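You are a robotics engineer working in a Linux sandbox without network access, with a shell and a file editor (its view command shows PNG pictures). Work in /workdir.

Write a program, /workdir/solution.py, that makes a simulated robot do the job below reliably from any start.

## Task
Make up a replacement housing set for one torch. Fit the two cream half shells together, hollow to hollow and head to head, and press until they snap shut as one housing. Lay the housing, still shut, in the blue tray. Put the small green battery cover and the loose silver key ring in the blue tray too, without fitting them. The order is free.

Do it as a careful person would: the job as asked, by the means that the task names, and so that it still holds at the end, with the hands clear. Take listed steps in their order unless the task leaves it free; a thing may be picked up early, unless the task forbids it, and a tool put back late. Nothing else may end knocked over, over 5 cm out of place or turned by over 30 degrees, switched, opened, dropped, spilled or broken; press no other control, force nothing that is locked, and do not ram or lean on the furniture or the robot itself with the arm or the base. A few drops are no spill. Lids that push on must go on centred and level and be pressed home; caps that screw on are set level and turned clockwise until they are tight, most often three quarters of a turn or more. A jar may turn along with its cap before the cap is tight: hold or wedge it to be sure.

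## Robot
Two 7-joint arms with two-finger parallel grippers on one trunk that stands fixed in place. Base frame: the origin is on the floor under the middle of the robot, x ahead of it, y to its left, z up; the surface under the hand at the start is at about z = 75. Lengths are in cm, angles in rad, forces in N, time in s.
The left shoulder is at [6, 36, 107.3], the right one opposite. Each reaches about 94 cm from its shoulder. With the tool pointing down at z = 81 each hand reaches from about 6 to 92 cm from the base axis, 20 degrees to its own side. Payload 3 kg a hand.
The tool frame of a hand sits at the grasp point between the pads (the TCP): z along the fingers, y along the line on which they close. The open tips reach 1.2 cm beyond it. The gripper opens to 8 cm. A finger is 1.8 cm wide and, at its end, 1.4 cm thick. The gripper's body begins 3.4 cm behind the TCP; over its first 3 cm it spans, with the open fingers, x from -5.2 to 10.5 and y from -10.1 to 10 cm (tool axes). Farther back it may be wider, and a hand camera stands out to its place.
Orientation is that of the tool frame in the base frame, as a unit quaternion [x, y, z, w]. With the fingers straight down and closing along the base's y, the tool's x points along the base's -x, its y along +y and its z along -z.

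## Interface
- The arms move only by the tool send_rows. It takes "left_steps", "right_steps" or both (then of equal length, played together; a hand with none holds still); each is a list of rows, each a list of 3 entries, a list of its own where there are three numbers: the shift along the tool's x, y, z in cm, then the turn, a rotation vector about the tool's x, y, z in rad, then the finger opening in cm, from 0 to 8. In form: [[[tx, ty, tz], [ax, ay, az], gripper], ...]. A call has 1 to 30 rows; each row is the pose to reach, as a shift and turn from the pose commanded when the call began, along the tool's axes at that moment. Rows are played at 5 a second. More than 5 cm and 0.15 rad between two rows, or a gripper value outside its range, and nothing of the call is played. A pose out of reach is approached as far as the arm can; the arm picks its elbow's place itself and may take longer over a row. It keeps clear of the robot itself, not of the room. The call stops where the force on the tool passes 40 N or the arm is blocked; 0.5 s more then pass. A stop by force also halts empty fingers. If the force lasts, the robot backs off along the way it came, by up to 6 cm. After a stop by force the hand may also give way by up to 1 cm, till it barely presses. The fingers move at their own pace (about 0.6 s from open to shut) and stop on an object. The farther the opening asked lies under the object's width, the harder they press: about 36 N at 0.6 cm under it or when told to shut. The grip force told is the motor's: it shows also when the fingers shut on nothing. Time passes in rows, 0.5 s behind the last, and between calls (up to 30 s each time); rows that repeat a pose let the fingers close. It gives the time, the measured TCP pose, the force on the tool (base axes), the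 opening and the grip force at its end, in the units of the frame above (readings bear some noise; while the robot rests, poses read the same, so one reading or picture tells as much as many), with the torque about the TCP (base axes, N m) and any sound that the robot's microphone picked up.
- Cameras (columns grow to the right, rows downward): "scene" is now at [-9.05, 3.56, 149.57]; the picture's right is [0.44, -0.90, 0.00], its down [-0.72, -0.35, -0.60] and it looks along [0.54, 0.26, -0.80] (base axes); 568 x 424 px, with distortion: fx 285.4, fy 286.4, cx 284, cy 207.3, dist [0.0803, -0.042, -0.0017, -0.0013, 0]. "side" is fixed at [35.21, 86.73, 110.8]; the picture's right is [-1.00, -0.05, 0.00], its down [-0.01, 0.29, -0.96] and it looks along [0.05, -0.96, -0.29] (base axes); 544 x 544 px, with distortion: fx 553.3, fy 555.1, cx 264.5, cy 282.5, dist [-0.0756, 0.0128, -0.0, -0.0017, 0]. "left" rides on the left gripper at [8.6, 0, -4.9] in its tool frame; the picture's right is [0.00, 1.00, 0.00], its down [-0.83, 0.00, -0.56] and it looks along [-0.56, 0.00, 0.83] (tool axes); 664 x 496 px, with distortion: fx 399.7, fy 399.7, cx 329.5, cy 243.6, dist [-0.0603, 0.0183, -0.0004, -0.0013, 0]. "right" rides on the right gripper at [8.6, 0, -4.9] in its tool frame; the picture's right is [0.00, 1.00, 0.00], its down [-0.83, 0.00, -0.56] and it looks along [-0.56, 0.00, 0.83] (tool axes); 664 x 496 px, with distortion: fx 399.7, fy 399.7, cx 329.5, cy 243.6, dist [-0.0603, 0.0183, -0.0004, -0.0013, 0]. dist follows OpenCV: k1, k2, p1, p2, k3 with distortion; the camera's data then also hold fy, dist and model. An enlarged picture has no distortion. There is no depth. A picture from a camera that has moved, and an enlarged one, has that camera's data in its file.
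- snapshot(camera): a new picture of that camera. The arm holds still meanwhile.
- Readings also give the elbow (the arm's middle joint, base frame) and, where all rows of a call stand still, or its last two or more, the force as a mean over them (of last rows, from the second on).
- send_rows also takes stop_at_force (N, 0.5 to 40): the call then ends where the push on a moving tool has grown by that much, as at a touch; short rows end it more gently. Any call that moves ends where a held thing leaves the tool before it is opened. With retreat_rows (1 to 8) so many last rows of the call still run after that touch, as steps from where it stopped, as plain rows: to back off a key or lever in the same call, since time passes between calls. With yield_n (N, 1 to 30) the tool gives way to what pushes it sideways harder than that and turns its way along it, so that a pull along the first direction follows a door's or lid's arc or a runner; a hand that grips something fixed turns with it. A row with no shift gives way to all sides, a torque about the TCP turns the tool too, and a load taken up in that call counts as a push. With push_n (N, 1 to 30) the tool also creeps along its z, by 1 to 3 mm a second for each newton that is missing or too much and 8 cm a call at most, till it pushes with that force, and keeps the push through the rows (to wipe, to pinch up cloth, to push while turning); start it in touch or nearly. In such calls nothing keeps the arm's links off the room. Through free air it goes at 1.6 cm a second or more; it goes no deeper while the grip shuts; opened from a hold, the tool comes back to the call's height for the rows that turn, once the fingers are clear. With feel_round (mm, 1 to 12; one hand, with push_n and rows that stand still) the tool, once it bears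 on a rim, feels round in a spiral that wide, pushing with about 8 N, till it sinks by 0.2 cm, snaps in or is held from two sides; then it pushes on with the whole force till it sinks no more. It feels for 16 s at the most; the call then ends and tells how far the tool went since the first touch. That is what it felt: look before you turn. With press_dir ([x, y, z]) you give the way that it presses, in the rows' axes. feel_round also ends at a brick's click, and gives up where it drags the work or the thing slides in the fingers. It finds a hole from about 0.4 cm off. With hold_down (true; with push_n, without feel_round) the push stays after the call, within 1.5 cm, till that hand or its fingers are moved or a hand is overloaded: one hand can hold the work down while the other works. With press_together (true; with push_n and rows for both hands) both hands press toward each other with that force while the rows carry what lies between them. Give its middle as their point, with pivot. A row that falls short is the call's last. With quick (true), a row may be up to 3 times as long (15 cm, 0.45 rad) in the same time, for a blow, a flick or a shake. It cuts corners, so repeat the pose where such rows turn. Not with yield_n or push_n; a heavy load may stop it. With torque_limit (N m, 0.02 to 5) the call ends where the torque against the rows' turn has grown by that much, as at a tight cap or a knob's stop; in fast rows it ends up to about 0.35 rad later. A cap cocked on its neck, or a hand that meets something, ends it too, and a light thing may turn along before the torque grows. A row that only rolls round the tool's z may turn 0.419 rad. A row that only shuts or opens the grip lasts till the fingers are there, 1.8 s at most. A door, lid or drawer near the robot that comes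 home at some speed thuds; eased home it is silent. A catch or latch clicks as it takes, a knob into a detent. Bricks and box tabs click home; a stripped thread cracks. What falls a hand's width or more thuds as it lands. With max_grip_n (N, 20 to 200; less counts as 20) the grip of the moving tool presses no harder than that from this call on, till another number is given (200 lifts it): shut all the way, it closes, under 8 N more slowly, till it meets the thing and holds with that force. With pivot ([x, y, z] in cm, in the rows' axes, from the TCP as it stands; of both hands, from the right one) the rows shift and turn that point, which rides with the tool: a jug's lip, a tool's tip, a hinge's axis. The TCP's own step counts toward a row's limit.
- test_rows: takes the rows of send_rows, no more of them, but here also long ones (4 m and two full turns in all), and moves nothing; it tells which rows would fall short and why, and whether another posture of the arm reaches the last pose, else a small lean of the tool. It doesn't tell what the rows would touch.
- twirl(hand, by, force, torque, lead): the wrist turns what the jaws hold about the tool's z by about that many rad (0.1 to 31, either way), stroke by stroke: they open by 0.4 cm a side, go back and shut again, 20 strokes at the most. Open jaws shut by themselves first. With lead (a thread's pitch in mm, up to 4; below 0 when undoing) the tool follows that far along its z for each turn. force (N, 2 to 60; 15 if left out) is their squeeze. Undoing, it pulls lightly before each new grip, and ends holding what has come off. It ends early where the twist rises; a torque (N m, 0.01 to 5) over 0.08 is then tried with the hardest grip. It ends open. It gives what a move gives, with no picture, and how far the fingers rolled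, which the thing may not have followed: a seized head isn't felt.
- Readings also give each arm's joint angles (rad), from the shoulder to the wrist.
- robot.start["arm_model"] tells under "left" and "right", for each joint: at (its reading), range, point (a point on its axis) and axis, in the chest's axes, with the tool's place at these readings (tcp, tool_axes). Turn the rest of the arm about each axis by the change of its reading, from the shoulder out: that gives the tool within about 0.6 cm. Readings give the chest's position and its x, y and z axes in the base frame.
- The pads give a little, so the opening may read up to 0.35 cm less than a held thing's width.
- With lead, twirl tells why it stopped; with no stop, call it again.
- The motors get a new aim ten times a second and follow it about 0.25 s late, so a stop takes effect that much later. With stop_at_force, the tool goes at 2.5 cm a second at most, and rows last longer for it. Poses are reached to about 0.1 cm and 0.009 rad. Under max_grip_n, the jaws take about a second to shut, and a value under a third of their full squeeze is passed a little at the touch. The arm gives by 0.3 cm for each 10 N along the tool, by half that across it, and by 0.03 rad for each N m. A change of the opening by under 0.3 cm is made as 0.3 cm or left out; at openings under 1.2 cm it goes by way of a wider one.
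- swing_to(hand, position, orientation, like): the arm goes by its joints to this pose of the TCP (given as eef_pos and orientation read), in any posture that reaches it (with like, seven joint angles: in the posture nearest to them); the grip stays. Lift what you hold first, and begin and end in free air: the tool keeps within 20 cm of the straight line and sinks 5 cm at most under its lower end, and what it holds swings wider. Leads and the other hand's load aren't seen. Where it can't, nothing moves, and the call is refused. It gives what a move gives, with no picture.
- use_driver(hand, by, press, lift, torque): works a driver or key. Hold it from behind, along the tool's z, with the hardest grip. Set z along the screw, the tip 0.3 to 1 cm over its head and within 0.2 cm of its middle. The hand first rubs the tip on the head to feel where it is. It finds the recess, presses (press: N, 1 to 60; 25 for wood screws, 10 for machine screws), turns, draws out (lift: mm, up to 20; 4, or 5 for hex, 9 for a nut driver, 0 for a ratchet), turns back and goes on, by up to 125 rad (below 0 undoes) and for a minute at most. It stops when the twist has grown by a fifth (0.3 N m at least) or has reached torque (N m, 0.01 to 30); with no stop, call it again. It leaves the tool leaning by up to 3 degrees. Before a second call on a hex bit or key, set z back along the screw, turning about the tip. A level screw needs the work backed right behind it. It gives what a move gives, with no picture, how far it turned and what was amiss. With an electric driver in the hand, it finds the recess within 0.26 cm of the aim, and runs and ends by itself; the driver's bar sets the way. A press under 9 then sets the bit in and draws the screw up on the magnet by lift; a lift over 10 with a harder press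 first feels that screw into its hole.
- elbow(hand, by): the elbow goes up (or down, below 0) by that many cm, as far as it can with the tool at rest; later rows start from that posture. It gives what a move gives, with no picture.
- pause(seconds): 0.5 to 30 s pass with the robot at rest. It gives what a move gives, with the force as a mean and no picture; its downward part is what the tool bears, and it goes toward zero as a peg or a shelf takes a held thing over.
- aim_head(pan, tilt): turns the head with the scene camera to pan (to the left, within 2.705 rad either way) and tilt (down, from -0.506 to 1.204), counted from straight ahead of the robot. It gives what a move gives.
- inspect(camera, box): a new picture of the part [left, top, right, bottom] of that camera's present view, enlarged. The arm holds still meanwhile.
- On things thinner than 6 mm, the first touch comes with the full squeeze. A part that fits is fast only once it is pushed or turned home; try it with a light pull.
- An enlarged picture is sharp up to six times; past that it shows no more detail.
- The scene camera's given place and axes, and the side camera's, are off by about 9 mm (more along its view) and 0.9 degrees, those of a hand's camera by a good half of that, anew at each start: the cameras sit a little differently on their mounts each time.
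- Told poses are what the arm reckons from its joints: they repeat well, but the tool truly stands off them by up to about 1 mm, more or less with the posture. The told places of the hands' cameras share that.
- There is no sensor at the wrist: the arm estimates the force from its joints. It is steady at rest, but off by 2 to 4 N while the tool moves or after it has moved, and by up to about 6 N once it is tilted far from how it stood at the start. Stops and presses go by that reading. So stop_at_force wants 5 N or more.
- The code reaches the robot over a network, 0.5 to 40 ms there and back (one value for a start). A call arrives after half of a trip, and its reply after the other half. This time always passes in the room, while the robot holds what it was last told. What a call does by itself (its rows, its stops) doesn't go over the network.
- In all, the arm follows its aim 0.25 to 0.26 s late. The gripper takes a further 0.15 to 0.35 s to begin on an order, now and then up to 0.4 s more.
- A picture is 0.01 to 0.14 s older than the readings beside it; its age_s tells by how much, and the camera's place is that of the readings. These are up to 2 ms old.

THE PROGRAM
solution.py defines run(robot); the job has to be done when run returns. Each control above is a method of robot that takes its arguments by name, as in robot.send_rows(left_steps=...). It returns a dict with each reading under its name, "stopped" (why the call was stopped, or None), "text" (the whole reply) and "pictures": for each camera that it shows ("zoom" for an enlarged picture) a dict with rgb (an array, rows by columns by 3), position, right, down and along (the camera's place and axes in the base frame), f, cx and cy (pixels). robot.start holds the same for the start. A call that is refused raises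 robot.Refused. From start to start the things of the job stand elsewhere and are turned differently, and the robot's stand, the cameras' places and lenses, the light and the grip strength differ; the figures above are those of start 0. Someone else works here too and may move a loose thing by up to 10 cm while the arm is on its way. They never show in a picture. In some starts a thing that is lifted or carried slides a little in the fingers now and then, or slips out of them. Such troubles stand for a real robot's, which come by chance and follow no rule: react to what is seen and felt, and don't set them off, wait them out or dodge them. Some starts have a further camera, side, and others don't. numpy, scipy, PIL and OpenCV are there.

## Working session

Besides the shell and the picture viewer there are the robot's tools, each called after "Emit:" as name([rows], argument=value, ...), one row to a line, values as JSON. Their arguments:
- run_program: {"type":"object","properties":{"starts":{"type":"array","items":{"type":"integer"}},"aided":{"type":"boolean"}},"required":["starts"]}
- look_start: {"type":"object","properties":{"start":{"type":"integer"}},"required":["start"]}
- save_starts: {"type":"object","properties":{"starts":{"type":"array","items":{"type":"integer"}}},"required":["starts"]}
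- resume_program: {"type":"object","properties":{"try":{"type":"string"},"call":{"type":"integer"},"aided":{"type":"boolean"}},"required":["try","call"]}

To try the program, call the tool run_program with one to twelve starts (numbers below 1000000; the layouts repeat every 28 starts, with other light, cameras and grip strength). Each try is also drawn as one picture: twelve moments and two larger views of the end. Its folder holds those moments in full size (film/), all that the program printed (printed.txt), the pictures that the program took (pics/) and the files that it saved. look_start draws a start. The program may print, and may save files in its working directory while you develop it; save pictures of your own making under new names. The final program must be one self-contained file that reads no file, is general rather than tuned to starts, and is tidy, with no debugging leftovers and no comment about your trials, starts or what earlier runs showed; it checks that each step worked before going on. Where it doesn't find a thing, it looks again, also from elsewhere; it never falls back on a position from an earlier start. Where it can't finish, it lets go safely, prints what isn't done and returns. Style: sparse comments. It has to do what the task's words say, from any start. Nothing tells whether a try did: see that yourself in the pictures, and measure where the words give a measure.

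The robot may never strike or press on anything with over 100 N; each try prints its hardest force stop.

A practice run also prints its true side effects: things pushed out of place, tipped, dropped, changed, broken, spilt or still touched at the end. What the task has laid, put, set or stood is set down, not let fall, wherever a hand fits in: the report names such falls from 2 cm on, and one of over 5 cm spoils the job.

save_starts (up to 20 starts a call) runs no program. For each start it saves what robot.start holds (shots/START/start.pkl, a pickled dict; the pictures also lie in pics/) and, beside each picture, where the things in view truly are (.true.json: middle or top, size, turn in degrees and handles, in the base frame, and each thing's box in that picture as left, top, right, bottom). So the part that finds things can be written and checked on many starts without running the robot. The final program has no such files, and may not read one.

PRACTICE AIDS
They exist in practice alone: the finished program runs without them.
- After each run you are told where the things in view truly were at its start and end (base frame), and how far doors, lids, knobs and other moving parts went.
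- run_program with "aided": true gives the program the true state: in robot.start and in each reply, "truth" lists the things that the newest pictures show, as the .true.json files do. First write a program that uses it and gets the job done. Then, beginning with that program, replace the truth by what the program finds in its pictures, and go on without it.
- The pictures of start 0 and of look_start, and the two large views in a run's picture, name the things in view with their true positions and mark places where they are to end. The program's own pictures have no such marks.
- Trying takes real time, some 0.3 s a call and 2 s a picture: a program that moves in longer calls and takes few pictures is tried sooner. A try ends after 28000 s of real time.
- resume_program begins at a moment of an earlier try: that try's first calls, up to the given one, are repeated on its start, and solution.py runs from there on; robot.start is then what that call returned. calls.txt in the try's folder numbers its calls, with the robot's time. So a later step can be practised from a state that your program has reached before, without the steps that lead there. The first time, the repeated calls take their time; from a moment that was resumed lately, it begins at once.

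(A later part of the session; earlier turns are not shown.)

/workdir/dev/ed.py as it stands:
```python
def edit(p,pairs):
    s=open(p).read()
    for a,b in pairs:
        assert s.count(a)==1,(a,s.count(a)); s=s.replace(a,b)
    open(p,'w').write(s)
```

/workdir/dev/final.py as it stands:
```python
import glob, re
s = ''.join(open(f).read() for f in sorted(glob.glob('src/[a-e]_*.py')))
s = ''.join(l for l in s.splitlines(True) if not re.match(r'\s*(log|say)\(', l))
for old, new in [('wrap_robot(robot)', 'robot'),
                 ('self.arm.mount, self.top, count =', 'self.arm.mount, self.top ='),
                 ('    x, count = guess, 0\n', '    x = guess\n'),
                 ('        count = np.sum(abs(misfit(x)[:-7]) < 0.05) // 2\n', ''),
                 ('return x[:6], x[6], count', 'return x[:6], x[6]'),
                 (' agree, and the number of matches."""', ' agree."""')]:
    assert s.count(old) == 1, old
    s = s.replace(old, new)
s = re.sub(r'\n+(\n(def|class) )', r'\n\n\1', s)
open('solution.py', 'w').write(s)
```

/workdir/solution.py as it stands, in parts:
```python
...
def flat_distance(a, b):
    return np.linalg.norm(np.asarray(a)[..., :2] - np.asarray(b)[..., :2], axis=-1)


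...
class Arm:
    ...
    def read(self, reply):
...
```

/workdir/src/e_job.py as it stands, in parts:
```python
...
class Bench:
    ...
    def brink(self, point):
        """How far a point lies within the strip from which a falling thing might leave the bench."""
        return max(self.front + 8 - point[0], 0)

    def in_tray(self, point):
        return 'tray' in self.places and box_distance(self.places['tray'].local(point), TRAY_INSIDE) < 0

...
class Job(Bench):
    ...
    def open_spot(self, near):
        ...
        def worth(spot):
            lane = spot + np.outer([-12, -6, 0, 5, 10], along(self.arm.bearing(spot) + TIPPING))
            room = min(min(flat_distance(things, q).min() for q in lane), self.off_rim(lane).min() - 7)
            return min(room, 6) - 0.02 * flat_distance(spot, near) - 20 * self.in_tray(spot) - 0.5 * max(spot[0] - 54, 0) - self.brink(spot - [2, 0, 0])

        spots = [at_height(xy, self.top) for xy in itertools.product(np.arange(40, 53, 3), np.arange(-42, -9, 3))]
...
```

```bash
cd /workdir && cp -r src dev/src_v4 && python3 dev/final.py && python3 -m py_compile solution.py && wc -l solution.py && (python3 -m pyflakes solution.py || true) && awk 'length>130{print FILENAME": "FNR": "length}' solution.py; grep -n "log\|spy\|say\|eul(" solution.py; sed -n 1,420p solution.py
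```

```text
1466 solution.py
solution.py: 1263: 152
557:    lit = (white - cv2.morphologyEx(white, cv2.MORPH_OPEN, disc(10)) > 30) & (g > 150)
598:    thin = cv2.morphologyEx(white, cv2.MORPH_TOPHAT, disc(0.35 / step))
616:    bulk = cv2.morphologyEx(np.where(seen, rgb.min(2), 0), cv2.MORPH_OPEN, disc(7))
620:        marks &= ~grow(cv2.morphologyEx(cream, cv2.MORPH_OPEN, disc(2)), 12)
665:        teal |= cv2.morphologyEx(here.astype(np.uint8), cv2.MORPH_OPEN, disc(2))
"""Snap two torch half shells together; lay housing, battery cover and key ring in the blue tray."""
import collections
import contextlib
import itertools

import cv2
import numpy as np
from scipy.interpolate import CubicSpline
from scipy.ndimage import binary_fill_holes
from scipy.optimize import least_squares
from scipy.spatial import cKDTree
from scipy.spatial.transform import Rotation as Rot

UP = np.array([0.0, 0.0, 1.0])
CAM_AT = np.array([8.6, 0.0, -4.9])
CAM_ALONG = np.array([-0.5625, 0.0, 0.8268])
OVERHEAD = 0.597  # lean of the tool that points its camera straight down
TIP = 1.23
CREAM, BRIGHT, BLUE = (-0.45, 1.4, -0.5), (-0.2, 0.3, 0.4), (-1.0, 0.0, 1.0)  # weights of red, green and blue
BENCH_HUE = np.array([0.99, 1.0, 1.095])
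FINE = (0.4, 0.3, 0.2, 0.1, 0.06, 0.05)
COARSE = (0.7,) + FINE
SHOULDER = {'right': np.array([6.0, -36.0, 107.3]), 'left': np.array([6.0, 36.0, 107.3])}

# Outside of a half shell (x to the head, y to the handle, parting plane z = 0):
# radii in 0.1 mm, ring by ring from the tail, each ring from the handle side over the back.
TAIL_ANGLES = np.radians([2, 15, 30, 45, 60, 75, 90])
STATIONS = [-1.7, -1.3, -0.9, -0.5, -0.15, 0.15, 0.4, 0.6, 0.8, 1.0, 1.25, 1.5, 1.8, 2.2, 2.6, 2.95, 3.13]
RADII = np.array([
    [151, 151, 151, 151, 151, 151, 151, 151, 151, 151, 151, 151, 151],
    [153, 153, 152, 150, 149, 147, 146, 145, 146, 146, 147, 147, 146],
    [160, 158, 154, 149, 142, 137, 135, 135, 137, 140, 143, 144, 145],
    [164, 162, 154, 144, 133, 126, 123, 123, 127, 132, 138, 142, 142],
    [168, 165, 154, 139, 126, 118, 114, 115, 120, 127, 135, 140, 140],
    [171, 168, 155, 134, 123, 114, 111, 112, 117, 125, 135, 139, 138],
    [179, 175, 159, 135, 122, 113, 111, 113, 120, 128, 139, 137, 131],
    [184, 180, 163, 137, 122, 113, 111, 115, 124, 132, 144, 136, 126],
    [185, 181, 164, 137, 122, 113, 111, 116, 125, 133, 144, 136, 125],
    [183, 179, 163, 137, 121, 112, 110, 114, 123, 131, 143, 137, 127],
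    [178, 173, 158, 134, 120, 111, 108, 111, 118, 127, 138, 137, 131],
    [170, 165, 150, 130, 117, 108, 105, 106, 112, 119, 131, 134, 132],
    [162, 154, 141, 124, 111, 105, 102, 103, 105, 112, 121, 126, 127],
    [148, 142, 130, 115, 106, 103, 101, 102, 102, 104, 110, 114, 115],
    [131, 126, 116, 108, 104, 103, 102, 102, 101, 101, 102, 103, 104],
    [115, 113, 110, 108, 107, 107, 106, 105, 104, 104, 103, 103, 103],
    [115, 116, 114, 114, 113, 113, 112, 111, 110, 109, 109, 109, 109],
    [122, 123, 122, 121, 120, 120, 119, 118, 118, 117, 117, 116, 117],
    [129, 129, 128, 127, 127, 125, 124, 125, 124, 123, 123, 123, 123],
    [131, 131, 130, 130, 129, 128, 128, 127, 127, 126, 126, 125, 125],
    [133, 133, 132, 131, 131, 130, 129, 129, 128, 127, 127, 127, 126],
    [134, 135, 133, 133, 132, 131, 131, 131, 130, 130, 129, 129, 128],
    [134, 133, 133, 133, 132, 131, 130, 129, 128, 127, 127, 127, 126]]) / 100
HATCH = (-2.0, -0.15, 0.43)  # battery opening: from x, to x, height


def shell_surface():
    rings, spokes = RADII.shape
    u = np.linspace(0, rings - 1, 4 * rings - 3)
    a = np.linspace(0, np.pi, 4 * spokes - 3)
    r = CubicSpline(np.arange(rings), RADII)(u)
    r = CubicSpline(np.linspace(0, np.pi, spokes), r, axis=1)(a)
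    polar = np.interp(u, np.arange(len(TAIL_ANGLES)), TAIL_ANGLES)[:, None]
    x = np.interp(u, len(TAIL_ANGLES) - 1 + np.arange(len(STATIONS)), STATIONS)[:, None]
    out = np.stack(np.broadcast_arrays(-np.cos(polar), np.sin(polar) * np.cos(a), np.sin(polar) * np.sin(a)), -1)
    mesh = np.stack(np.broadcast_arrays(x, -0.15 + 0 * a, 0.0), -1) + out * r[..., None]
    for ring in mesh:
        if HATCH[0] < ring[-1, 0] < HATCH[1]:
            k = np.flatnonzero((ring[:, 1] < -0.5) & (ring[:, 2] < HATCH[2]))[0]
            ring[k:] = ring[k] + (ring[k - 1] - ring[k]) * (HATCH[2] - ring[k, 2]) / (ring[k - 1, 2] - ring[k, 2])
    lip = mesh[-1:] - 0.17 * out[-1:]
    return np.concatenate([mesh, lip, lip])


def away_from_notches(points):
    x, y, z = points[..., 0], points[..., 1], abs(points[..., 2])
    hatch = (np.minimum(abs(x - HATCH[0]), abs(x - HATCH[1])) < 0.15) & (y < -0.5) & (z < 0.5)
    eyelet = (abs(x + 3.2) < 0.3) & (abs(y + 0.1) < 0.28) & (z < 0.22)
    button = (x > 0.1) & (x < 1.0) & (y > 0.4) & (z < 0.35)
    screw = (x > -2.8) & (x < -2.45) & (y < -0.5) & (z < 0.15)
    return ~(hatch | eyelet | button | screw)


UPPER = shell_surface()
LOWER = UPPER * [1, 1, -1]
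HOUSING = np.concatenate([UPPER, LOWER[:, ::-1], UPPER[:, :1]], axis=1)

TRAY_OUTSIDE, TRAY_RIM, TRAY_INSIDE = np.array([(7.8, 9.8), (7.25, 9.25), (6.6, 8.6)])
TRAY_HEIGHT, TRAY_FLOOR = 4.0, 0.38
RING_RADIUS = 1.17
CUP_HEIGHT, CUP_RESTS = 1.2, [(-0.044, -0.056), (-0.028, -0.39)]  # pitch and roll of a half that lies hollow up
# How an upper half may rest on the lower one: shift to the side, roll, height.
PROPS = [(0, 0, 0.5), (0, 0, 1.3), (0, 0.6, 0.9), (0, -0.6, 0.9), (1.6, -0.3, 0.5), (-1.8, 0.35, 0.6),
         (0, np.pi, 1.8), (0, 2.4, 1.5), (0, -2.4, 1.5)]


def box_outline(half, z=0.0, count=12):
    s = np.linspace(-1, 1, count + 1)[:-1] + 1 / count
    one = np.ones(count)
    xy = np.vstack([np.c_[one, s], np.c_[-s, one], np.c_[-one, -s], np.c_[s, -one]]) * half
    return np.c_[xy, np.full(len(xy), z)]


TRAY = np.array([box_outline(TRAY_OUTSIDE - 0.3, 0.0, 30), box_outline(TRAY_OUTSIDE, TRAY_HEIGHT, 30)])
SHELL_OUTLINE = np.r_[UPPER[::-1, 0], UPPER[:, -1]]
HANDLE_HOLE = np.array([(-0.85 + np.cos(a), 0.8 + 0.3 * np.sin(a), 0) for a in np.arange(0, 6.2, 0.4)])


def turn(axes, angles):
    return Rot.from_euler(axes, angles).as_matrix()


def hand_down(yaw, lean=0.0):
    """Fingers down; at yaw 0 the camera is on the robot's side, and a lean lifts the camera."""
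    return turn('z', yaw) @ np.diag([-1.0, 1.0, -1.0]) @ turn('y', lean)


def heading(v):
    return np.arctan2(v[1], v[0])


def along(yaw):
    return np.array([np.cos(yaw), np.sin(yaw), 0.0])


def wrap(a):
    return (a + np.pi) % (2 * np.pi) - np.pi


def at_height(p, z):
    return np.array([p[0], p[1], z], float)


def flat_distance(a, b):
    return np.linalg.norm(np.asarray(a)[..., :2] - np.asarray(b)[..., :2], axis=-1)


def box_distance(points, half, middle=(0, 0)):
    outside = abs(points[..., :2] - middle) - half
    return np.linalg.norm(np.maximum(outside, 0), axis=-1) + np.minimum(outside.max(-1), 0)


def angle_between(a, b):
    return Rot.from_matrix(a.T @ b).magnitude()


def colour_cast(rgb):
    """The camera's gain in each colour, from the dark film of the bench."""
    pixels = rgb.reshape(-1, 3) + 0.5
    low, high = np.percentile(pixels[:, 1], [15, 45])
    dark = pixels[(pixels[:, 1] >= low) & (pixels[:, 1] <= high)]
    return np.clip(np.median(dark / dark[:, 1:2], axis=0) / BENCH_HUE, 0.88, 1.12)


class View:
    """A picture with its camera; mount is the camera's shift and turn from its told place."""

    def __init__(self, pic, mount, cast):
        rgb = np.float32(pic['rgb'])
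        self.rgb = np.minimum(rgb / np.where(rgb > 250, 1, cast), 255).astype(np.float32)
        self.told = np.array(pic['position'], float)
        u, _, vt = np.linalg.svd(np.array([pic['right'], pic['down'], pic['along']], float).T)
        self.told_axes = u @ vt
        self.K = np.array([[pic['f'], 0, pic['cx']], [0, pic.get('fy', pic['f']), pic['cy']], [0, 0, 1.0]])
        self.dist = np.array(pic.get('dist', np.zeros(5)), float)
        self.clear = np.ones(self.rgb.shape[:2], np.uint8)
        self.remount(mount)

    def remount(self, mount):
        self.c = self.told + self.told_axes @ mount[:3]
        self.R = self.told_axes @ Rot.from_rotvec(mount[3:6]).as_matrix()

    def project(self, points):
        q = (np.asarray(points, float) - self.c) @ self.R
        z = np.maximum(q[..., 2], 1e-3)
        x, y = q[..., 0] / z, q[..., 1] / z
        k1, k2, p1, p2, k3 = self.dist
        r2 = np.minimum(x * x + y * y, 2.0)
        g = 1 + r2 * (k1 + r2 * (k2 + r2 * k3))
        u = x * g + 2 * p1 * x * y + p2 * (r2 + 2 * x * x)
        v = y * g + p1 * (r2 + 2 * y * y) + 2 * p2 * x * y
        return np.stack([self.K[0, 0] * u + self.K[0, 2], self.K[1, 1] * v + self.K[1, 2]], -1)

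    def on_plane(self, uv, z):
        uv = np.asarray(uv, float).reshape(-1, 1, 2)
        n = cv2.undistortPointsIter(uv, self.K, self.dist, None, None, (3, 20, 1e-6)).reshape(-1, 2)
        d = np.c_[n, np.ones(len(n))] @ self.R.T
        return self.c + d * ((z - self.c[2]) / np.minimum(d[:, 2], -1e-3))[:, None]

    def scale(self, point):
        return self.K[0, 0] / np.linalg.norm(point - self.c)

    def inside(self, uv, margin=2):
        h, w = self.rgb.shape[:2]
        return ((uv > margin) & (uv < [w - 1 - margin, h - 1 - margin])).all(-1)

    def sample(self, points, image):
        uv = self.project(points).astype(np.float32)
        return cv2.remap(image, uv[..., 0], uv[..., 1], cv2.INTER_LINEAR), self.inside(uv)

    def hide_hand(self, hand, gap, loaded):
        inner, wide = (0, 2.0) if loaded else (gap / 2 - 0.25, 1.3)
        tip = 2.8 if loaded else 1.5
        profile = [(inner, tip), (gap / 2 + 1.7, 1.5), (gap / 2 + 2.9, -2.0), (gap / 2 + 2.9, -3.4), (inner, -3.4)]
        for side in (-1, 1):
            corners = hand.place([(x, side * y, z) for x in (-wide, wide) for y, z in profile])
            cv2.fillConvexPoly(self.clear, cv2.convexHull(self.project(corners).astype(np.int32)), 0)

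    def plan(self, z, step, centre=None, half=None):
        """The picture drawn onto a level plane: grid, colours, and where it was seen."""
        if centre is None:
            centre = self.on_plane(self.K[:2, 2], z)[0]
            half = min(0.9 * np.linalg.norm(centre - self.c), 40)
        grid = plane_grid(centre, half, step, z)
        blur = 0.4 * step * self.scale(at_height(centre, z))
        rgb, seen = self.sample(grid, cv2.GaussianBlur(self.rgb, (0, 0), blur))
        steep = flat_distance(grid, self.c) < 1.8 * (self.c[2] - z)
        return grid, rgb, seen & steep & (self.sample(grid, self.clear)[0] > 0)


def plane_grid(centre, half, step, z):
    a = np.arange(-half, half + step / 2, step)
    x, y = np.meshgrid(centre[0] + a, centre[1] + a, indexing='ij')
    return np.dstack([x, y, np.full_like(x, z)])


def disc(radius):
    return cv2.getStructuringElement(cv2.MORPH_ELLIPSE, (2 * int(round(radius)) + 1,) * 2)


def grow(mask, radius):
    return cv2.dilate(mask.astype(np.uint8), disc(radius)) > 0


def bench_print(view):
    """The bench's lettering, free of gloss, and a mask of what is not bench."""
    r, g, b = cv2.split(view.rgb)
    other = (view.rgb.min(2) > 150) | (g > 175) | (g - r > 22) | (b - r > 50) | (r - g > 90) | (view.clear == 0)
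    return r - b, grow(other, 3).astype(np.float32)


def match_print(a, b, centre, z, search, step=0.07, win=20):
    grid = plane_grid(centre, 18, step, z)
    maps = []
    for view in (a, b):
        ink, other = bench_print(view)
        image, seen = view.sample(grid, ink)
        image = cv2.GaussianBlur(image, (0, 0), 1.0)
        near = np.linalg.norm(grid - view.c, axis=2) < 45
        maps.append((image - cv2.GaussianBlur(image, (0, 0), 7), seen & near & (view.sample(grid, other)[0] < 0.01)))
    (first, free_a), (second, free_b) = maps
    s = int(search / step)
    e = win + s + 1
    usable = np.zeros(first.shape, np.uint8)
    usable[e:-e, e:-e] = cv2.erode((free_a & free_b).astype(np.uint8), np.ones((2 * win + 1,) * 2))[e:-e, e:-e]
    corners = cv2.goodFeaturesToTrack(first, 80, 0.05, 16, mask=usable, blockSize=15)
    found = []
    for x, y in [] if corners is None else corners.reshape(-1, 2).astype(int):
        m = cv2.matchTemplate(second[y - win - s:y + win + s + 1, x - win - s:x + win + s + 1],
                              first[y - win:y + win + 1, x - win:x + win + 1], cv2.TM_CCOEFF_NORMED)
        _, top, _, (i, j) = cv2.minMaxLoc(m)
        if top < 0.8 or not (0 < i < 2 * s and 0 < j < 2 * s):
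            continue
        n = m[j - 1:j + 2, i - 1:i + 2].astype(float)
        mixed = (n[2, 2] + n[0, 0] - n[2, 0] - n[0, 2]) / 4
        bend = np.array([[n[2, 1] - 2 * top + n[0, 1], mixed], [mixed, n[1, 2] - 2 * top + n[1, 0]]])
        d = -np.linalg.pinv(bend) @ [(n[2, 1] - n[0, 1]) / 2, (n[1, 2] - n[1, 0]) / 2]
        if abs(d).max() < 1:
            shift = step * np.array([j - s + d[0], i - s + d[1], 0])
            found.append(np.r_[a.project(grid[y, x]), b.project(grid[y, x] + shift)])
    return np.array(found).reshape(-1, 4)


def calibrate(views, bench):
    """The mount and bench height at which all views of the lettering agree."""
    guess = np.r_[np.zeros(6), bench]
    spread = np.array([0.5, 0.5, 0.5, 0.01, 0.01, 0.01, 0.3])
    x = guess
    for search in (1.8, 0.35):
        for view in views:
            view.remount(x)
        spots = [view.on_plane(view.K[:2, 2] - [0, 30], x[6])[0] for view in views]
        pairs = [(views[i], views[j], match_print(views[i], views[j], (spots[i] + spots[j]) / 2, x[6], search))
                 for i, j in itertools.combinations(range(len(views)), 2) if flat_distance(spots[i], spots[j]) < 24]
        pairs = [pair for pair in pairs if len(pair[2]) > 3]

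        def misfit(x):
            for view in views:
                view.remount(x)
            gaps = [(a.on_plane(m[:, :2], x[6]) - b.on_plane(m[:, 2:], x[6]))[:, :2].ravel() for a, b, m in pairs]
            return np.concatenate(gaps + [0.02 * (x - guess) / spread])

        x = least_squares(misfit, x, loss='soft_l1', f_scale=0.02, x_scale=spread).x
    return x[:6], x[6]


def silhouette(view, mesh, count=240):
    """Vertices on the outline of a mesh in a view, with the outward normals in the picture."""
    uv = view.project(mesh)
    flat = uv.reshape(-1, 2)
    q = (uv - flat.min(0)) * 300 / np.ptp(flat, axis=0).max() + 10
    mask = np.zeros((320, 320), np.uint8)
    c = (q[::2, ::2] * 16).round().astype(np.int32)
    for quad in np.stack([c[:-1, :-1], c[1:, :-1], c[1:, 1:], c[:-1, 1:]], 2).reshape(-1, 4, 2):
        cv2.fillConvexPoly(mask, quad, 255, 8, 4)
    border = max(cv2.findContours(mask, cv2.RETR_EXTERNAL, cv2.CHAIN_APPROX_NONE)[0], key=len)[:, 0].astype(float)
    tangent = sum(np.roll(border, -d, 0) - np.roll(border, d, 0) for d in (2, 3, 4, 5))
    normal = np.c_[-tangent[:, 1], tangent[:, 0]] / (np.linalg.norm(tangent, axis=1)[:, None] + 1e-9)
    pick = np.linspace(0, len(border) - 1, count).astype(int)
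    border, normal, q = border[pick], normal[pick], q.reshape(-1, 2)
    distance, near = cKDTree(q).query(border, 12)
    outward = np.einsum('ijk,ik->ij', q[near] - border[:, None], normal)
    best = np.arange(count), (outward - 0.02 * distance ** 2).argmax(1)
    keep = (distance[best] < 4) & (outward[best] > -1.5)
    index, first = np.unique(near[best][keep], return_index=True)
    return index, normal[keep][first]


def rim(view, mesh):
    """As silhouette, for the rim of a shell that lies hollow up."""
    ids = np.arange(mesh[..., 0].size).reshape(mesh.shape[:2])[:-2]
    index = np.r_[ids[::-1, 0], ids[:, -1]]
    uv = view.project(mesh.reshape(-1, 3)[index])
    tangent = np.gradient(uv, axis=0)
    normal = np.c_[-tangent[:, 1], tangent[:, 0]] / (np.linalg.norm(tangent, axis=1)[:, None] + 1e-9)
    return index, normal * np.sign(np.sum(normal * (uv - uv.mean(0))))


def walls(view, mesh):
    """As silhouette, for a box given by the points along its foot and along its top."""
    foot, top = mesh
    run = np.roll(top, -1, 0) - np.roll(top, 1, 0)
    outward = np.cross(run / np.linalg.norm(run, axis=1)[:, None], UP)
    index = np.arange(len(top)) + len(top) * (np.sum((view.c - top) * np.cross(run, top - foot), 1) < 0)
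    points = mesh.reshape(-1, 3)[index]
    uv = view.project(points)
    tangent = view.project(points + 0.01 * run) - uv
    normal = np.c_[-tangent[:, 1], tangent[:, 0]] / (np.linalg.norm(tangent, axis=1)[:, None] + 1e-9)
    return index, normal * np.sign(np.sum(normal * (view.project(points + 0.01 * outward) - uv), 1))[:, None]


def find_edges(image, uv, normal, reach):
    """Offset along each normal to the image's steepest fall, and the height of that fall."""
    s = np.arange(-int(reach) - 3, int(reach) + 4)
    lines = (uv[:, None] + s[None, :, None] * normal[:, None]).astype(np.float32)
    values = cv2.remap(image, lines[..., 0], lines[..., 1], cv2.INTER_LINEAR, borderMode=cv2.BORDER_REPLICATE)
    fall, s = values[:, :-2] - values[:, 2:], s[1:-1]
    i, j = np.arange(len(fall)), (fall * np.exp(-0.5 * (s / (1.2 * reach)) ** 2))[:, 1:-1].argmax(1) + 1
    a, b, c = fall[i, j - 1], fall[i, j], fall[i, j + 1]
    return s[j] + np.clip(0.5 * (a - c) / np.minimum(a - 2 * b + c, -1e-3), -1, 1), b


class Pose:
    def __init__(self, R, t, score=0.0):
        self.R, self.t, self.score = R, np.array(t, float), score

    def place(self, points):
        return np.asarray(points, float) @ self.R.T + self.t

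    def local(self, points):
        return (np.asarray(points, float) - self.t) @ self.R

    def __matmul__(self, other):
        return Pose(self.R @ other.R, self.place(other.t), other.score)

    def inverse(self):
        return Pose(self.R.T, -self.R.T @ self.t)


def fit_pose(view, mesh, guess, spread, edge=silhouette, hidden=None, tint=CREAM, reaches=FINE):
    """Draws the mesh's outline onto the pictures' edges; the score is the share of it that fits.

    spread: how far the guess may be off in x, y, z, roll, pitch and yaw.
    """
    R, t, score = guess.R, guess.t, 0.0
    image = cv2.GaussianBlur(view.rgb @ np.float32(tint), (0, 0), 1.0)
    plain = away_from_notches(mesh).ravel()
    stiffness = np.diag((0.05 / np.array(spread, float)) ** 2)
    for reach in reaches:
        world = mesh @ R.T + t
        index, normal = edge(view, world)
        points = world.reshape(-1, 3)[index]
        clear, inside = view.sample(points[None], view.clear)
        use = plain[index] & inside[0] & (clear[0] > 0)
        if hidden is not None:
            use &= ~hidden(points)
        if use.sum() < 20:
            return Pose(R, t)
        points, normal, scale = points[use], normal[use], view.scale(t)
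        uv = view.project(points)
        e, strength = find_edges(image, uv, normal, max(reach * scale, 1.5))
        slope = np.stack([((view.project(points + 0.01 * a) - uv) * normal).sum(1) for a in np.eye(3)], 1)
        slope, e = slope / (0.01 * scale), e / scale
        level = turn('z', heading(R[:, 0]))
        J = np.c_[slope, np.cross(points - t, slope) @ level]
        drift = np.r_[t - guess.t, Rot.from_matrix(R @ guess.R.T).as_rotvec() @ level]
        x = np.zeros(6)
        for _ in range(5):
            w = np.clip(strength / 12, 0, 1) / (1 + ((e - J @ x) / (reach / 3)) ** 2)
            x = np.linalg.solve(J.T @ (J * w[:, None]) + stiffness, J.T @ (w * e) - stiffness @ drift)
        t, R = t + x[:3], Rot.from_rotvec(level @ x[3:]).as_matrix() @ R
        score = np.mean((abs(e - J @ x) < 0.6 * reach) & (strength > 5))
    return Pose(R, t, score)


class Arm:
    def __init__(self, robot, name):
        self.robot, self.name = robot, name
        self.mount = np.zeros(6)
        self.cast = colour_cast(robot.start['pictures'][name]['rgb'])
        self.heard = ''
        self.read(robot.start)
        self.opening = min(self.gap, 8.0)

    def read(self, reply):
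        self.p = np.array(reply[self.name + '_eef_pos'], float)
        self.R = Rot.from_quat(reply[self.name + '_orientation']).as_matrix()
        self.gap = reply[self.name + '_finger_gap']
        self.force = np.array(reply[self.name + '_force'], float)
        self.joints = reply[self.name + '_joint angles']
        self.stopped = reply['stopped']
python3.13: No module named pyflakes
```

```bash
cd /workdir && sed -n 420,760p solution.py
```

```text
        self.stopped = reply['stopped']
        self.heard += ' '.join(line for line in reply['text'].splitlines() if line.startswith('heard'))

    @property
    def pose(self):
        return Pose(self.R, self.p)

    @property
    def yaw(self):
        return heading(self.R[:, 1]) - np.pi / 2

    def send(self, steps, **options):
        rows = [[np.asarray(d, float).tolist(), np.asarray(w, float).tolist(), float(self.opening)] for d, w in steps]
        self.read(self.robot.send_rows(**{self.name + '_steps': rows}, **options))

    def bearing(self, p):
        return heading(p - SHOULDER[self.name])

    def twist(self, p, R):
        """How far from the middle of its range the wrist stands in this pose."""
        return wrap(heading(R[:, 1]) - np.pi / 2 - self.bearing(p) - 0.785)

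    def reach(self, p, R):
        """How far, in cm, the arm is from being fully stretched or folded in this pose."""
        flange = p - 21 * R[:, 2] - SHOULDER[self.name]
        span = np.hypot(flange @ R[:, 2], np.linalg.norm(np.cross(flange, R[:, 2])) - 8.8)
        return min(71 - span, span - 21)

    def path(self, p, R, step, bow=0.0):
        """Poses on the way to a goal, bowed sideways, and turning the way that the wrist's range allows."""
        sweep = wrap(heading(R[:, 1]) - heading(self.R[:, 1]))
        if abs(sweep) > 0.3:
            now = self.twist(self.p, self.R)
            now += 2 * np.pi * round((-self.joints[6] - 0.785 - now) / (2 * np.pi))
            sweep = self.twist(p, R) + self.bearing(p) - now - self.bearing(self.p)
        tilt = Rot.from_matrix(self.R.T @ turn('z', -sweep) @ R).as_rotvec()
        aside = bow * along(heading(p - self.p) + np.pi / 2)
        length = np.hypot(np.linalg.norm(p - self.p), np.pi * bow)
        n = int(max(length / step, (abs(sweep) + np.linalg.norm(tilt)) / 0.135)) + 1
        return [(self.p + (p - self.p) * s + aside * np.sin(np.pi * s),
                 turn('z', sweep * s) @ self.R @ Rot.from_rotvec(tilt * s).as_matrix())
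                for s in np.arange(1, n + 1) / n]

    def at(self, p, R, within=0.4, angle=0.04):
        return np.linalg.norm(self.p - p) < within and angle_between(self.R, R) < angle

    def move(self, p, R=None, step=4.0, rest=0, bow=0.0, hop=lambda q: 0, **options):
        p, R = np.array(p, float), self.R if R is None else R
        path = [(q + hop(q) * UP, Q) for q, Q in self.path(p, R, step, bow)]
        for _ in range(3):
            while path:
                part = list(itertools.takewhile(lambda q: angle_between(self.R, q[1]) < 2.8, path[:30 - rest]))
                path = path[len(part):]
                steps = [(self.R.T @ (q - self.p), Rot.from_matrix(self.R.T @ Q).as_rotvec()) for q, Q in part]
                self.send(steps + steps[-1:] * (0 if path else rest), **options)
                if self.stopped:
                    return False
                if not self.at(*part[-1], 0.8, 0.013):
                    break
            if self.at(p, R):
                return True
            path = self.path(p, R, step)
        return False

    def settle(self, p, R, within=0.03):
        for _ in range(4):
            if self.stopped or self.at(p, R, within, 0.008):
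                break
            self.move(p, R, step=1.0, rest=1)

    def shift(self, d, step=1.0, rest=0, **options):
        n = min(int(np.linalg.norm(d) / step) + 1, 30 - rest)
        steps = [(self.R.T @ d * k / n, np.zeros(3)) for k in range(1, n + 1)]
        self.send(steps + steps[-1:] * rest, **options)

    def stay(self, rows, **options):
        self.send([(np.zeros(3), np.zeros(3))] * rows, **options)

    def jaws(self, opening, rows=4, **options):
        self.opening = opening
        self.stay(rows, **options)

    def aim(self, target, distance, yaw, lean):
        R = hand_down(yaw, lean)
        return Pose(R, target - R @ (distance * CAM_ALONG + CAM_AT))

    def view(self, pic):
        view = View(pic, self.mount, self.cast)
        view.hide_hand(self.pose, self.gap, self.opening == 0)
        return view

    def look(self):
        return self.view(self.robot.snapshot(camera=self.name)['pictures'][self.name])

    def zoom(self, target, half):
        lens = self.robot.start['pictures'][self.name]
        q = self.R.T @ (target - self.p) - CAM_AT
        depth = max(q @ CAM_ALONG, 1.0)
        middle = np.array([q[1], q @ np.cross(CAM_ALONG, [0, 1, 0])]) * lens['f'] / depth + [lens['cx'], lens['cy']]
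        size = np.array(lens['rgb'].shape[1::-1])
        span = np.minimum(half * lens['f'] / depth * size / size[1], size / 2)
        middle = np.clip(middle, span, size - span)
        box = np.r_[middle - span, middle + span].astype(int).tolist()
        return self.view(self.robot.inspect(camera=self.name, box=box)['pictures']['zoom'])


def peaks(score, least, apart):
    top = (score > least) & (score >= cv2.dilate(score, disc(apart)))
    found = []
    for cell in sorted(zip(*np.nonzero(top)), key=lambda cell: -score[cell]):
        if all(np.hypot(cell[0] - i, cell[1] - j) > apart for i, j in found):
            found.append(cell)
    return found


def match_shape(grid, member, outlines, band, turns, least):
    """Poses at which a shape is filled with member and the band around it is free of it."""
    step = grid[1, 0, 0] - grid[0, 0, 0]
    n = int((np.linalg.norm(outlines[0][:, :2], axis=1).max() + band) / step) + 1
    scores = []
    for R in turns:
        shape = np.zeros((2 * n + 1,) * 2, np.uint8)
        corners = [(((o @ R.T)[:, 1::-1] / step + n) * 16).astype(np.int32) for o in outlines]
        inside = cv2.fillPoly(shape, corners, 1, shift=4) > 0
        around = grow(inside, band / step) & ~inside
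        kernel = inside / inside.sum() - around / around.sum()
        scores.append(cv2.filter2D(np.float32(member), -1, kernel, borderType=cv2.BORDER_CONSTANT))
    scores = np.array(scores)
    best = scores.max(0)
    return [Pose(turns[scores[:, i, j].argmax()], grid[i, j], best[i, j]) for i, j in peaks(best, least, 2.0 / step)]


def find_shells(view, bench, degrees=range(0, 360, 10)):
    """Cream half shells or housings; the white torches have the same shape but no cream in their shading."""
    grid, rgb, seen = view.plan(bench + 0.7, 0.2)
    r, g, b = cv2.split(rgb)
    white = np.where(seen, rgb.min(2), 0)
    lit = (white - cv2.morphologyEx(white, cv2.MORPH_OPEN, disc(10)) > 30) & (g > 150)
    cream = (g > 110) & (b < 0.88 * g)
    member = seen & (r > 0.92 * g) & (r < 1.16 * g) & (b < 1.08 * g) & (lit | cream)
    turns = [turn('ZX', [yaw, roll]) for yaw in np.radians(degrees) for roll in (0, np.pi)]
    found = match_shape(grid, member, [SHELL_OUTLINE, HANDLE_HOLE], 0.4, turns, 0.42)
    for pose in found:
        body = member & (box_distance(pose.local(grid), (3.1, 1.5)) < 0)
        pose.score -= 8 * max(np.percentile((b / (g + 1))[body], 12) - 0.85, 0)
    return [pose for pose in found if pose.score > 0.42]


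def find_covers(view, bench, **where):
    step = 0.04 if where else 0.12
    grid, rgb, seen = view.plan(bench + 0.3, step, **where)
    r, g, b = cv2.split(rgb)
    green = seen & (g > 80) & np.where(g > 245, r < 0.9 * g, (r < 0.8 * g) & (b < 0.88 * g))
    count, labels, stats, _ = cv2.connectedComponentsWithStats(np.uint8(binary_fill_holes(green)))
    found = []
    for k in 1 + np.flatnonzero(stats[1:, cv2.CC_STAT_AREA] * step ** 2 > 1.5):
        points = grid[labels == k]
        spread, axes = np.linalg.eigh(np.cov(points[:, :2].T))
        width, length = np.sqrt(12 * spread)
        if 2.8 < length < 4.3 and 0.5 < width < 2.0 and len(points) * step ** 2 > 0.88 * length * width:
            found.append(Pose(turn('z', heading(axes[:, 1])), at_height(points.mean(0), bench), 1 - abs(length - 3.5)))
    return found


def find_rings(view, bench, **where):
    """Silver rings, each with its y along the line on which its chain is least in the way."""
    step = 0.04 if where else 0.09
    grid, rgb, seen = view.plan(bench + 0.15, step, **where)
    white = cv2.GaussianBlur(np.where(seen, rgb.min(2), 0), (0, 0), 0.06 / step)
    padded, n = np.pad(white, 50), len(white)

    def at(radius, a):
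        i, j = np.round(50 + radius / step * along(a)[:2]).astype(int)
        return padded[i:i + n, j:j + n]

    ridges = [at(RING_RADIUS, a) - np.maximum(at(RING_RADIUS - 0.36, a), at(RING_RADIUS + 0.36, a))
              for a in np.arange(24) * np.pi / 12]
    score = sum(np.clip(ridge / 30, -0.5, 1) for ridge in ridges) / 24
    thin = cv2.morphologyEx(white, cv2.MORPH_TOPHAT, disc(0.35 / step))
    r, g, b = cv2.split(rgb)
    metal = np.maximum(thin - 25, 0) * ((b > 0.85 * g) & (r > 0.62 * b))
    found = []
    for cell in peaks(score, 0.45, 1.5 / step):
        near = flat_distance(grid, grid[cell])
        centre = np.average(grid[near < 0.25], axis=0, weights=np.maximum(score[near < 0.25] - 0.7 * score[cell], 0))
        beside = (near > 1.55) & (near < 3.6)
        yaw = min(np.arange(18) * np.pi / 18,
                  key=lambda a: metal[beside] @ np.exp(-((grid[beside] - centre) @ along(a) / 1.3) ** 2))
        found.append(Pose(turn('z', yaw), at_height(centre, bench), score[cell]))
    return found


def white_bodies(view, ring, shells):
    """Square millimetres round a ring that look like a white torch, and the share of them in view."""
    grid, rgb, seen = view.plan(ring.t[2] + 1.0, 0.1, ring.t, 8)
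    r, g, b = cv2.split(rgb)
    bulk = cv2.morphologyEx(np.where(seen, rgb.min(2), 0), cv2.MORPH_OPEN, disc(7))
    marks = (bulk > 110) & (bulk - cv2.erode(np.where(seen, bulk, 255), disc(3)) > 50)
    if not shells:
        cream = np.uint8((g > 130) & (b < 0.85 * g) & (r < 1.16 * g))
        marks &= ~grow(cv2.morphologyEx(cream, cv2.MORPH_OPEN, disc(2)), 12)
    marks = grow(marks, 3)
    for shell in shells:
        marks &= flat_distance(grid, shell.t) > 4.4
    near = flat_distance(grid, ring.t) < 5.4
    return marks[near], seen[near].mean()


def fit_tray(view, guess):
    return fit_pose(view, TRAY, guess, [3, 3, 0.01, 0.001, 0.001, 0.3], walls, tint=BLUE, reaches=(1.5, 1, 0.6, 0.4))


def blue(rgb):
    r, g, b = cv2.split(rgb)
    return (b > 1.2 * g) & (b > r + 45)


def tray_stands(view, tray, contents):
    """Whether a view, however little it shows of the tray, agrees with the tray's pose."""
    grid, rgb, seen = view.plan(tray.t[2] + TRAY_HEIGHT, 0.25)
    down = (grid - view.c) * TRAY_HEIGHT / (view.c[2] - grid[..., 2:])
    outside = np.min([box_distance(tray.local(grid + s * down), TRAY_OUTSIDE) for s in (0, 0.5, 1)], axis=0)
    bare = (rgb[..., 2] - rgb[..., 0] < 0.3 * rgb[..., 2]) & (rgb[..., 1] < 125)
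    for thing in contents:
        bare &= flat_distance(grid + 0.7 * down, thing.t) > 4.5
    wrong = seen & np.where(outside < 0, bare, blue(rgb)) & (abs(outside) > 0.6)
    return cv2.erode(wrong.astype(np.uint8), disc(1)).sum() < 20


def find_trays(view, bench):
    grid, rgb, seen = view.plan(bench + TRAY_HEIGHT, 0.4)
    turns = turn('z', np.arange(24)[:, None] * np.pi / 24)
    found = match_shape(grid, seen * (blue(rgb) - 0.4), [box_outline(TRAY_OUTSIDE)], 1.5, turns, 0.5)
    trays = [fit_tray(view, Pose(pose.R, at_height(pose.t, bench))) for pose in found[:1]]
    return [Pose(tray.R, tray.t, tray.score * found[0].score) for tray in trays if tray.score > 0.6]


def find_press(views, bench):
    """Points along the edge of the largest teal patch."""
    grid = plane_grid((65, 0), 50, 0.5, bench + 2)
    teal = np.zeros(grid.shape[:2], np.uint8)
    for view in views:
        _, rgb, seen = view.plan(bench + 2, 0.5, (65, 0), 50)
        r, g, b = cv2.split(rgb)
        here = seen & (g > 1.2 * r + 6) & (b > 0.97 * g) & (b < 1.28 * g) & (g < 150)
        teal |= cv2.morphologyEx(here.astype(np.uint8), cv2.MORPH_OPEN, disc(2))
    patches = cv2.findContours(teal, cv2.RETR_EXTERNAL, cv2.CHAIN_APPROX_NONE)[0]
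    j, i = max(patches, key=cv2.contourArea, default=np.zeros((0, 1, 2), int))[::2, 0].T
    return grid[i, j]


def find_front(views, bench):
    """The x of the bench's near edge, where its lettering begins."""
    ink, count = 0, 0
    for view in views:
        grid, rgb, seen = view.plan(bench, 0.2, (40, -17), 26)
        letters = rgb[..., 0] - rgb[..., 2]
        letters = abs(letters - cv2.blur(letters, (9, 1)))
        seen = cv2.erode(seen.astype(np.uint8), disc(5))
        ink, count = ink + (np.minimum(letters, 10) * seen).sum(1), count + seen.sum(1)
    share = ink / np.maximum(count, 1)
    return grid[np.argmin(np.cumsum(share - 0.5 * np.median(share[len(share) // 2:]))), 0, 0]


def fit_dome(view, guess, reaches=FINE):
    return fit_pose(view, UPPER, guess, [1, 1, 0.02, 0.002, 0.002, 0.3], reaches=reaches)


def fit_cup(view, mesh, guess):
    """A half that lies hollow up shows either its rim or, where that is lit, its outer wall."""
    fits = [fit_pose(view, mesh, guess, [1, 1, 0.03, 0.01, 0.005, 0.3], edge, tint=tint, reaches=COARSE)
            for edge, tint in ((rim, BRIGHT), (silhouette, CREAM))]
    return max(fits, key=lambda fit: fit.score)


def fit_housing(view, guess, floor):
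    """The pose of the shut housing, however it has rolled."""
    best = Pose(guess.R, guess.t)
    for roll, flip in itertools.product((-0.3, 3.4, 0.6, 2.5, -1.4, 1.6), (0, np.pi)):
        start = Pose(turn('ZX', [heading(guess.R[:, 0]) + flip, roll]), at_height(guess.t, floor + 1.25))
        fit = fit_pose(view, HOUSING, start, [1, 1, 0.08, 0.3, 0.05, 0.3], reaches=COARSE)
        best = max(best, fit, key=lambda pose: pose.score)
        if best.score > 0.85:
            break
    return best


def overhang(view, housing):
    """Square millimetres of cream beyond the outline that the housing has with its halves flush."""
    grid, rgb, seen = view.plan(housing.t[2], 0.1, housing.t, 4)
    r, g, b = cv2.split(rgb)
    cream = seen & (g > 70) & (b < 0.88 * g) & (r > 0.92 * g) & (r < 1.16 * g)
    body = view.on_plane(view.project(housing.place(HOUSING.reshape(-1, 3))), housing.t[2])
    return np.sum(cKDTree(body).query(grid[cream])[0] > 0.25)


def looks_hollow(view, pose):
    """A hollow shows a bright rim round a shaded inside; a dome is darkest at its edge."""
    edge = SHELL_OUTLINE[::2] * [1, 1, 0]
    inward = np.maximum(edge, -1.7) * [1, 0, 0] + [0, -0.15, 0] - edge
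    inward /= np.linalg.norm(inward, axis=1)[:, None]
    outer, inner = view.sample(pose.place([edge + 0.1 * inward, edge + 0.4 * inward]), view.rgb[..., 2].copy())[0]
    return np.median(outer - inner) > 6


def resting_fits(view, guess, floor):
    level, spot = turn('z', heading(guess.R[:, 0])), at_height(guess.t, floor)
    mirror = np.outer([1, -1, 1], [1, 1, -1])
    yield 'upper', False, fit_dome(view, Pose(level, spot), COARSE)
    for cup in turn('YX', CUP_RESTS):
        yield 'lower', True, fit_cup(view, LOWER, Pose(level @ cup, spot + CUP_HEIGHT * UP))
        yield 'upper', True, fit_cup(view, UPPER, Pose(level @ (cup * mirror), spot + CUP_HEIGHT * UP))


def propped_fits(view, guess, floor):
    """Fits for an upper half that sits loosely on the lower one, or lies on or across something."""
    pair = fit_housing(view, guess, floor)
    if pair.R[2, 2] > 0.5:
        yield 'upper', False, Pose(pair.R, pair.t, pair.score - 0.08)
    across = [pose for a in range(0, 360, 30) for pose in find_shells(view, floor + 0.8, range(a, a + 30, 10))[:1]]
    for pose in [guess] + sorted(across, key=lambda pose: -pose.score)[:6]:
        yaw = heading(pose.R[:, 0])
        for aside, roll, height in PROPS:
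            start = Pose(turn('ZX', [yaw, roll]), at_height(pose.t + aside * along(yaw + np.pi / 2), floor + height))
            fit = fit_pose(view, UPPER, start, [1, 1, 0.4, 0.3, 0.2, 0.3], reaches=COARSE)
            yield 'upper', fit.R[2, 2] < 0, Pose(fit.R, fit.t, fit.score - 0.15)


def fit_shell(view, guess, floor):
    """Tells which half lies at a place, and gives its pose."""
    best = None, Pose(guess.R, guess.t, 0.55)
    for fits, good in ((resting_fits, 0.9), (propped_fits, 0.8)):
        for name, hollow, fit in fits(view, guess, floor) if best[1].score < good else ():
            if fit.score > best[1].score and hollow == looks_hollow(view, fit):
                best = name, fit
            if best[1].score > good:
                break
    return best


class Trouble(Exception):
```

```bash
cd /workdir && sed -n 1040,1175p solution.py
```

```text
            leads = [lead for lead in self.leads[kind] if name not in self.handled or flat_distance(lead.t, last.t) < 25]
            for lead in sorted(leads[:4], key=promise, reverse=True):
                if self.examine(kind, lead, name):
                    return self.places[name]
        raise Trouble(f'the {name} is not to be found', 10)


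class Job(Bench):
    def __init__(self, robot):
        super().__init__(robot)
        self.laid = set()
        self.tray_home, self.tray_doubted = None, False
        self.missed, self.askew = None, False
        self.failures = collections.Counter()

    def grip_pose(self, thing, grip, side):
        yaw = heading(thing.R[:, 0]) + grip.turn + side * np.pi
        spot = thing.place([*grip.at, 0])
        return Pose(hand_down(yaw), at_height(spot, self.floor(thing.t) + TIP))

    def choose_grip(self, name, thing, grips, bonus=lambda side: 0, beneath=()):
        """The best grip and its side; None where the fingers have no room, or have missed too often."""
        if sum(self.failures.values()) >= (2 if self.in_tray(thing.t) else 4):
            return None
        options = []
        for grip, side in itertools.product(grips, (0, 1)):
            pose = self.grip_pose(thing, grip, side)
            room = self.finger_room(pose, grip.opening, name, *beneath)
            if room > 0.1 and self.comfort(pose) > -3:
                cost = grip.cost + 0.4 * self.failures[name, grip.turn, grip.cost]
                options.append((min(room, 0.5) - cost + 0.5 * self.merit(pose) + bonus(side), grip, side))
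        return max(options, key=lambda option: option[0])[1:] if options else None

    def way_out(self, name, thing):
        """The slide that leaves most room for a grip, and squeezes the thing against nothing."""
        grip = GRIPS.get(name, [END_GRIP])[0]
        near = np.vstack(self.outlines(name) + self.tray_walls() + [self.press])

        def worth(way):
            stages = [Pose(thing.R, thing.t + s * way) for s in np.linspace(0, 1, 6)]
            rooms = [min(box_distance(pose.local(near), HALF_SIZE[name]).min(), 0.8) for pose in stages]
            grip_room = self.finger_room(self.grip_pose(stages[-1], grip, 0), grip.opening, name)
            risk = 3 * (rooms[0] - min(rooms)) + self.brink(stages[-1].t) * (not self.in_tray(thing.t))
            risk += 20 * any(self.in_tray(pose.t) != self.in_tray(thing.t) for pose in stages)
            return min(grip_room, 1) + np.mean(rooms) - risk - 0.05 * np.linalg.norm(way)

        lengths = (2.4,) if self.in_tray(thing.t) else (2, 3.5, 5, 7)  # the tray may slide along
        return max((length * along(a) for length in lengths for a in np.arange(16) * np.pi / 8), key=worth)

    def drag(self, name, thing):
        """Slides a thing out into the open under the shut finger tips."""
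        arm, way = self.arm, self.way_out(name, thing)
        middle = at_height(thing.t, self.floor(thing.t) + TIP)
        ahead = middle + 0.4 * along(heading(way))

        def worth(pose):
            room = min(self.finger_room(Pose(pose.R, pose.t + s * way), 0, name) for s in (0, 0.5, 1))
            return 5 * min(room, 0.3) + self.merit(pose) - flat_distance(pose.t, ahead)

        yaws = heading(self.places['tray'].R[:, 0]) + np.arange(12) * np.pi / 6
        spots = [ahead] + [middle + 0.85 * along(yaw) for yaw in yaws]
        goal = max((Pose(hand_down(yaw), spot) for yaw in yaws for spot in spots), key=worth)
        spot = goal.t
        self.failures.clear()
        arm.jaws(0, 8)
        self.travel(spot + 6 * UP, goal.R)
        arm.move(spot + 3.2 * UP, step=1.0, stop_at_force=8)
        if not arm.stopped:
            arm.shift(-3.5 * UP, step=0.15, stop_at_force=5)
        if arm.p[2] < spot[2] + 3.2:
            arm.shift(way, step=0.3, push_n=5)
            self.places[name] = Pose(thing.R, thing.t + way)
        self.rise(self.top + 7)
        arm.jaws(8, 1)

    def refind(self, name, thing):
        """The last look before a grasp, with the fingers already above the thing."""
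        view, floor = self.arm.zoom(thing.t + 0.5 * UP * (name == 'upper'), 3.6), self.floor(thing.t)
        if name in ('upper', 'housing'):
            fit = fit_dome(view, thing) if name == 'upper' else fit_housing(view, thing, floor)
            found = [fit] if fit.score > 0.7 and fit.R[:, 0] @ thing.R[:, 0] > 0.9 else []
        else:
            find = find_covers if name == 'cover' else find_rings
            found = [Pose(thing.R, pose.t) for pose in find(view, floor, centre=thing.t, half=4)]
        for pose in found:
            if flat_distance(pose.t, thing.t) < 1.5:
                return pose
        if self.missed is not None and flat_distance(self.missed, thing.t) < 0.6:
            return thing
        self.missed = thing.t
        raise Trouble(f'the {name} is not seen where it lay')

    def pick(self, name, thing, grip, side):
        arm = self.arm
        goal = self.grip_pose(thing, grip, side)
        arm.opening = grip.opening
        self.travel(goal.t + 7 * UP, goal.R)
        if self.off_rim(thing.t) > 5.5 and (name != 'upper' or grip is END_GRIP):
            self.go(goal.t + 3.2 * UP, goal.R, step=2.0, rest=3)
            thing = self.places[name] = self.refind(name, thing)
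        self.failures[name, grip.turn, grip.cost] += 1
        goal = self.grip_pose(thing, grip, side)
        above = goal.t + max(grip.tips, 0.5) * UP
        self.go(above, goal.R, step=0.5, stop_at_force=8)
        arm.settle(above, goal.R, within=0.05)
        if grip.tips < 0.5:
            arm.shift(-1.0 * UP, step=0.07, stop_at_force=5)
            if abs(arm.p[2] - goal.t[2]) > 0.25:
                raise Trouble(f'the fingers did not reach the bench beside the {name}')
            arm.shift(grip.tips * UP, rest=1)
        arm.jaws(0, 7, max_grip_n=CARRY_GRIP)
        self.load = Load(name, grip, arm.pose.inverse() @ thing, arm.p[2] - self.floor(thing.t), arm.pose)
        self.check_load()
        arm.shift(1.5 * UP, step=0.3, rest=1)
        self.check_load()
        self.failures.clear()
        self.handled.add(name)

    def check_load(self):
        low, high = self.load.grip.widths
        if not low < self.arm.gap < high or self.dropped():
            raise Trouble(f'the {self.load.name} is not held')

    def dropped(self):
        return self.arm.gap < 0.3 or 'left the tool' in (self.arm.stopped or '')

    def set_down(self):
        """Lowers the load until it is borne, lets go, and gives the height at which it was borne."""
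        arm, load = self.arm, self.load
        level = self.floor(arm.p) + load.hang
        arm.move(at_height(arm.p, level + 0.5), step=0.5, stop_at_force=8)
        if not arm.stopped:
            arm.shift(-2.4 * UP, step=0.1, stop_at_force=5)
        height = arm.p[2] - level
        if height > 1 or load.name in ('upper', 'housing'):
            self.check_load()
```

```bash
cd /workdir && python3 - <<'E'
from dev.ed import edit
edit('src/e_job.py',[("""            return min(room, 6) - 0.02 * flat_distance(spot, near) - 20 * self.in_tray(spot) - 0.5 * max(spot[0] - 54, 0) - self.brink(spot - [2, 0, 0])
""","""            risk = 20 * self.in_tray(spot) + 0.5 * max(spot[0] - 54, 0) + self.brink(spot - [2, 0, 0])
            return min(room, 6) - 0.02 * flat_distance(spot, near) - risk
""")])
E
python3 dev/final.py && python3 - <<'E'
import ast, re, builtins
s=open('solution.py').read()
t=ast.parse(s)
words=re.findall(r'\w+',s)
import collections
c=collections.Counter(words)
for n in ast.walk(t):
    if isinstance(n,(ast.FunctionDef,ast.ClassDef)) and c[n.name]<2: print('unused def',n.name)
    if isinstance(n,ast.FunctionDef):
        st={x.id for x in ast.walk(n) if isinstance(x,ast.Name) and isinstance(x.ctx,ast.Store)}|{a.arg for a in n.args.args}
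        ld={x.id for x in ast.walk(n) if isinstance(x,ast.Name) and isinstance(x.ctx,ast.Load)}
        u=st-ld-{'_','self'}
        if u: print(n.name,'unused',u)
top=set()
for n in t.body:
    if isinstance(n,ast.Assign):
        for x in ast.walk(n):
            if isinstance(x,ast.Name) and isinstance(x.ctx,ast.Store) and c[x.id]<2: print('unused const',x.id)
defined={x.id for x in ast.walk(t) if isinstance(x,ast.Name) and isinstance(x.ctx,ast.Store)}|{x.arg for x in ast.walk(t) if isinstance(x,ast.arg)}|{x.name for x in ast.walk(t) if isinstance(x,(ast.FunctionDef,ast.ClassDef,ast.ExceptHandler))}|{(x.asname or x.name) for x in ast.walk(t) if isinstance(x,ast.alias)}|set(dir(builtins))
print({x.id for x in ast.walk(t) if isinstance(x,ast.Name)}-defined)
attrs=collections.Counter((x.attr,type(x.ctx).__name__) for x in ast.walk(t) if isinstance(x,ast.Attribute))
print([a for a,k in attrs if k=='Store' and (a,'Load') not in attrs])
print(max(map(len,s.splitlines())), sum(len(l)>120 for l in s.splitlines()))
E
grep -n "#" solution.py
```

```text
find_covers unused {'count'}
unused def __matmul__
unused const OVERHEAD
set()
['force']
127 8
17:OVERHEAD = 0.597  # lean of the tool that points its camera straight down
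19:CREAM, BRIGHT, BLUE = (-0.45, 1.4, -0.5), (-0.2, 0.3, 0.4), (-1.0, 0.0, 1.0)  # weights of red, green and blue
25:# Outside of a half shell (x to the head, y to the handle, parting plane z = 0):
26:# radii in 0.1 mm, ring by ring from the tail, each ring from the handle side over the back.
53:HATCH = (-2.0, -0.15, 0.43)  # battery opening: from x, to x, height
90:CUP_HEIGHT, CUP_RESTS = 1.2, [(-0.044, -0.056), (-0.028, -0.39)]  # pitch and roll of a half that lies hollow up
91:# How an upper half may rest on the lower one: shift to the side, roll, height.
768:# Where the camera looks, from how far, and the hand's yaw and lean.
781:# turn: of the closing line from the thing's y; at: point in the thing's x and y; tips: height over the floor, or a preload.
790:# held: the thing's pose in the hand; hang: its depth under the TCP; origin: the hand's pose as it took it.
793:TIPPING = -1.3  # the way a half is tipped over, from the arm's bearing
1086:        lengths = (2.4,) if self.in_tray(thing.t) else (2, 3.5, 5, 7)  # the tray may slide along
1379:        chain = CHAIN if name == 'ring' and not self.in_tray(arm.p) else 0  # it would catch on the rim
1412:            if self.in_tray(thing.t) and (name != 'ring' or tray_shifted):  # fallen in where no hand fits
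```

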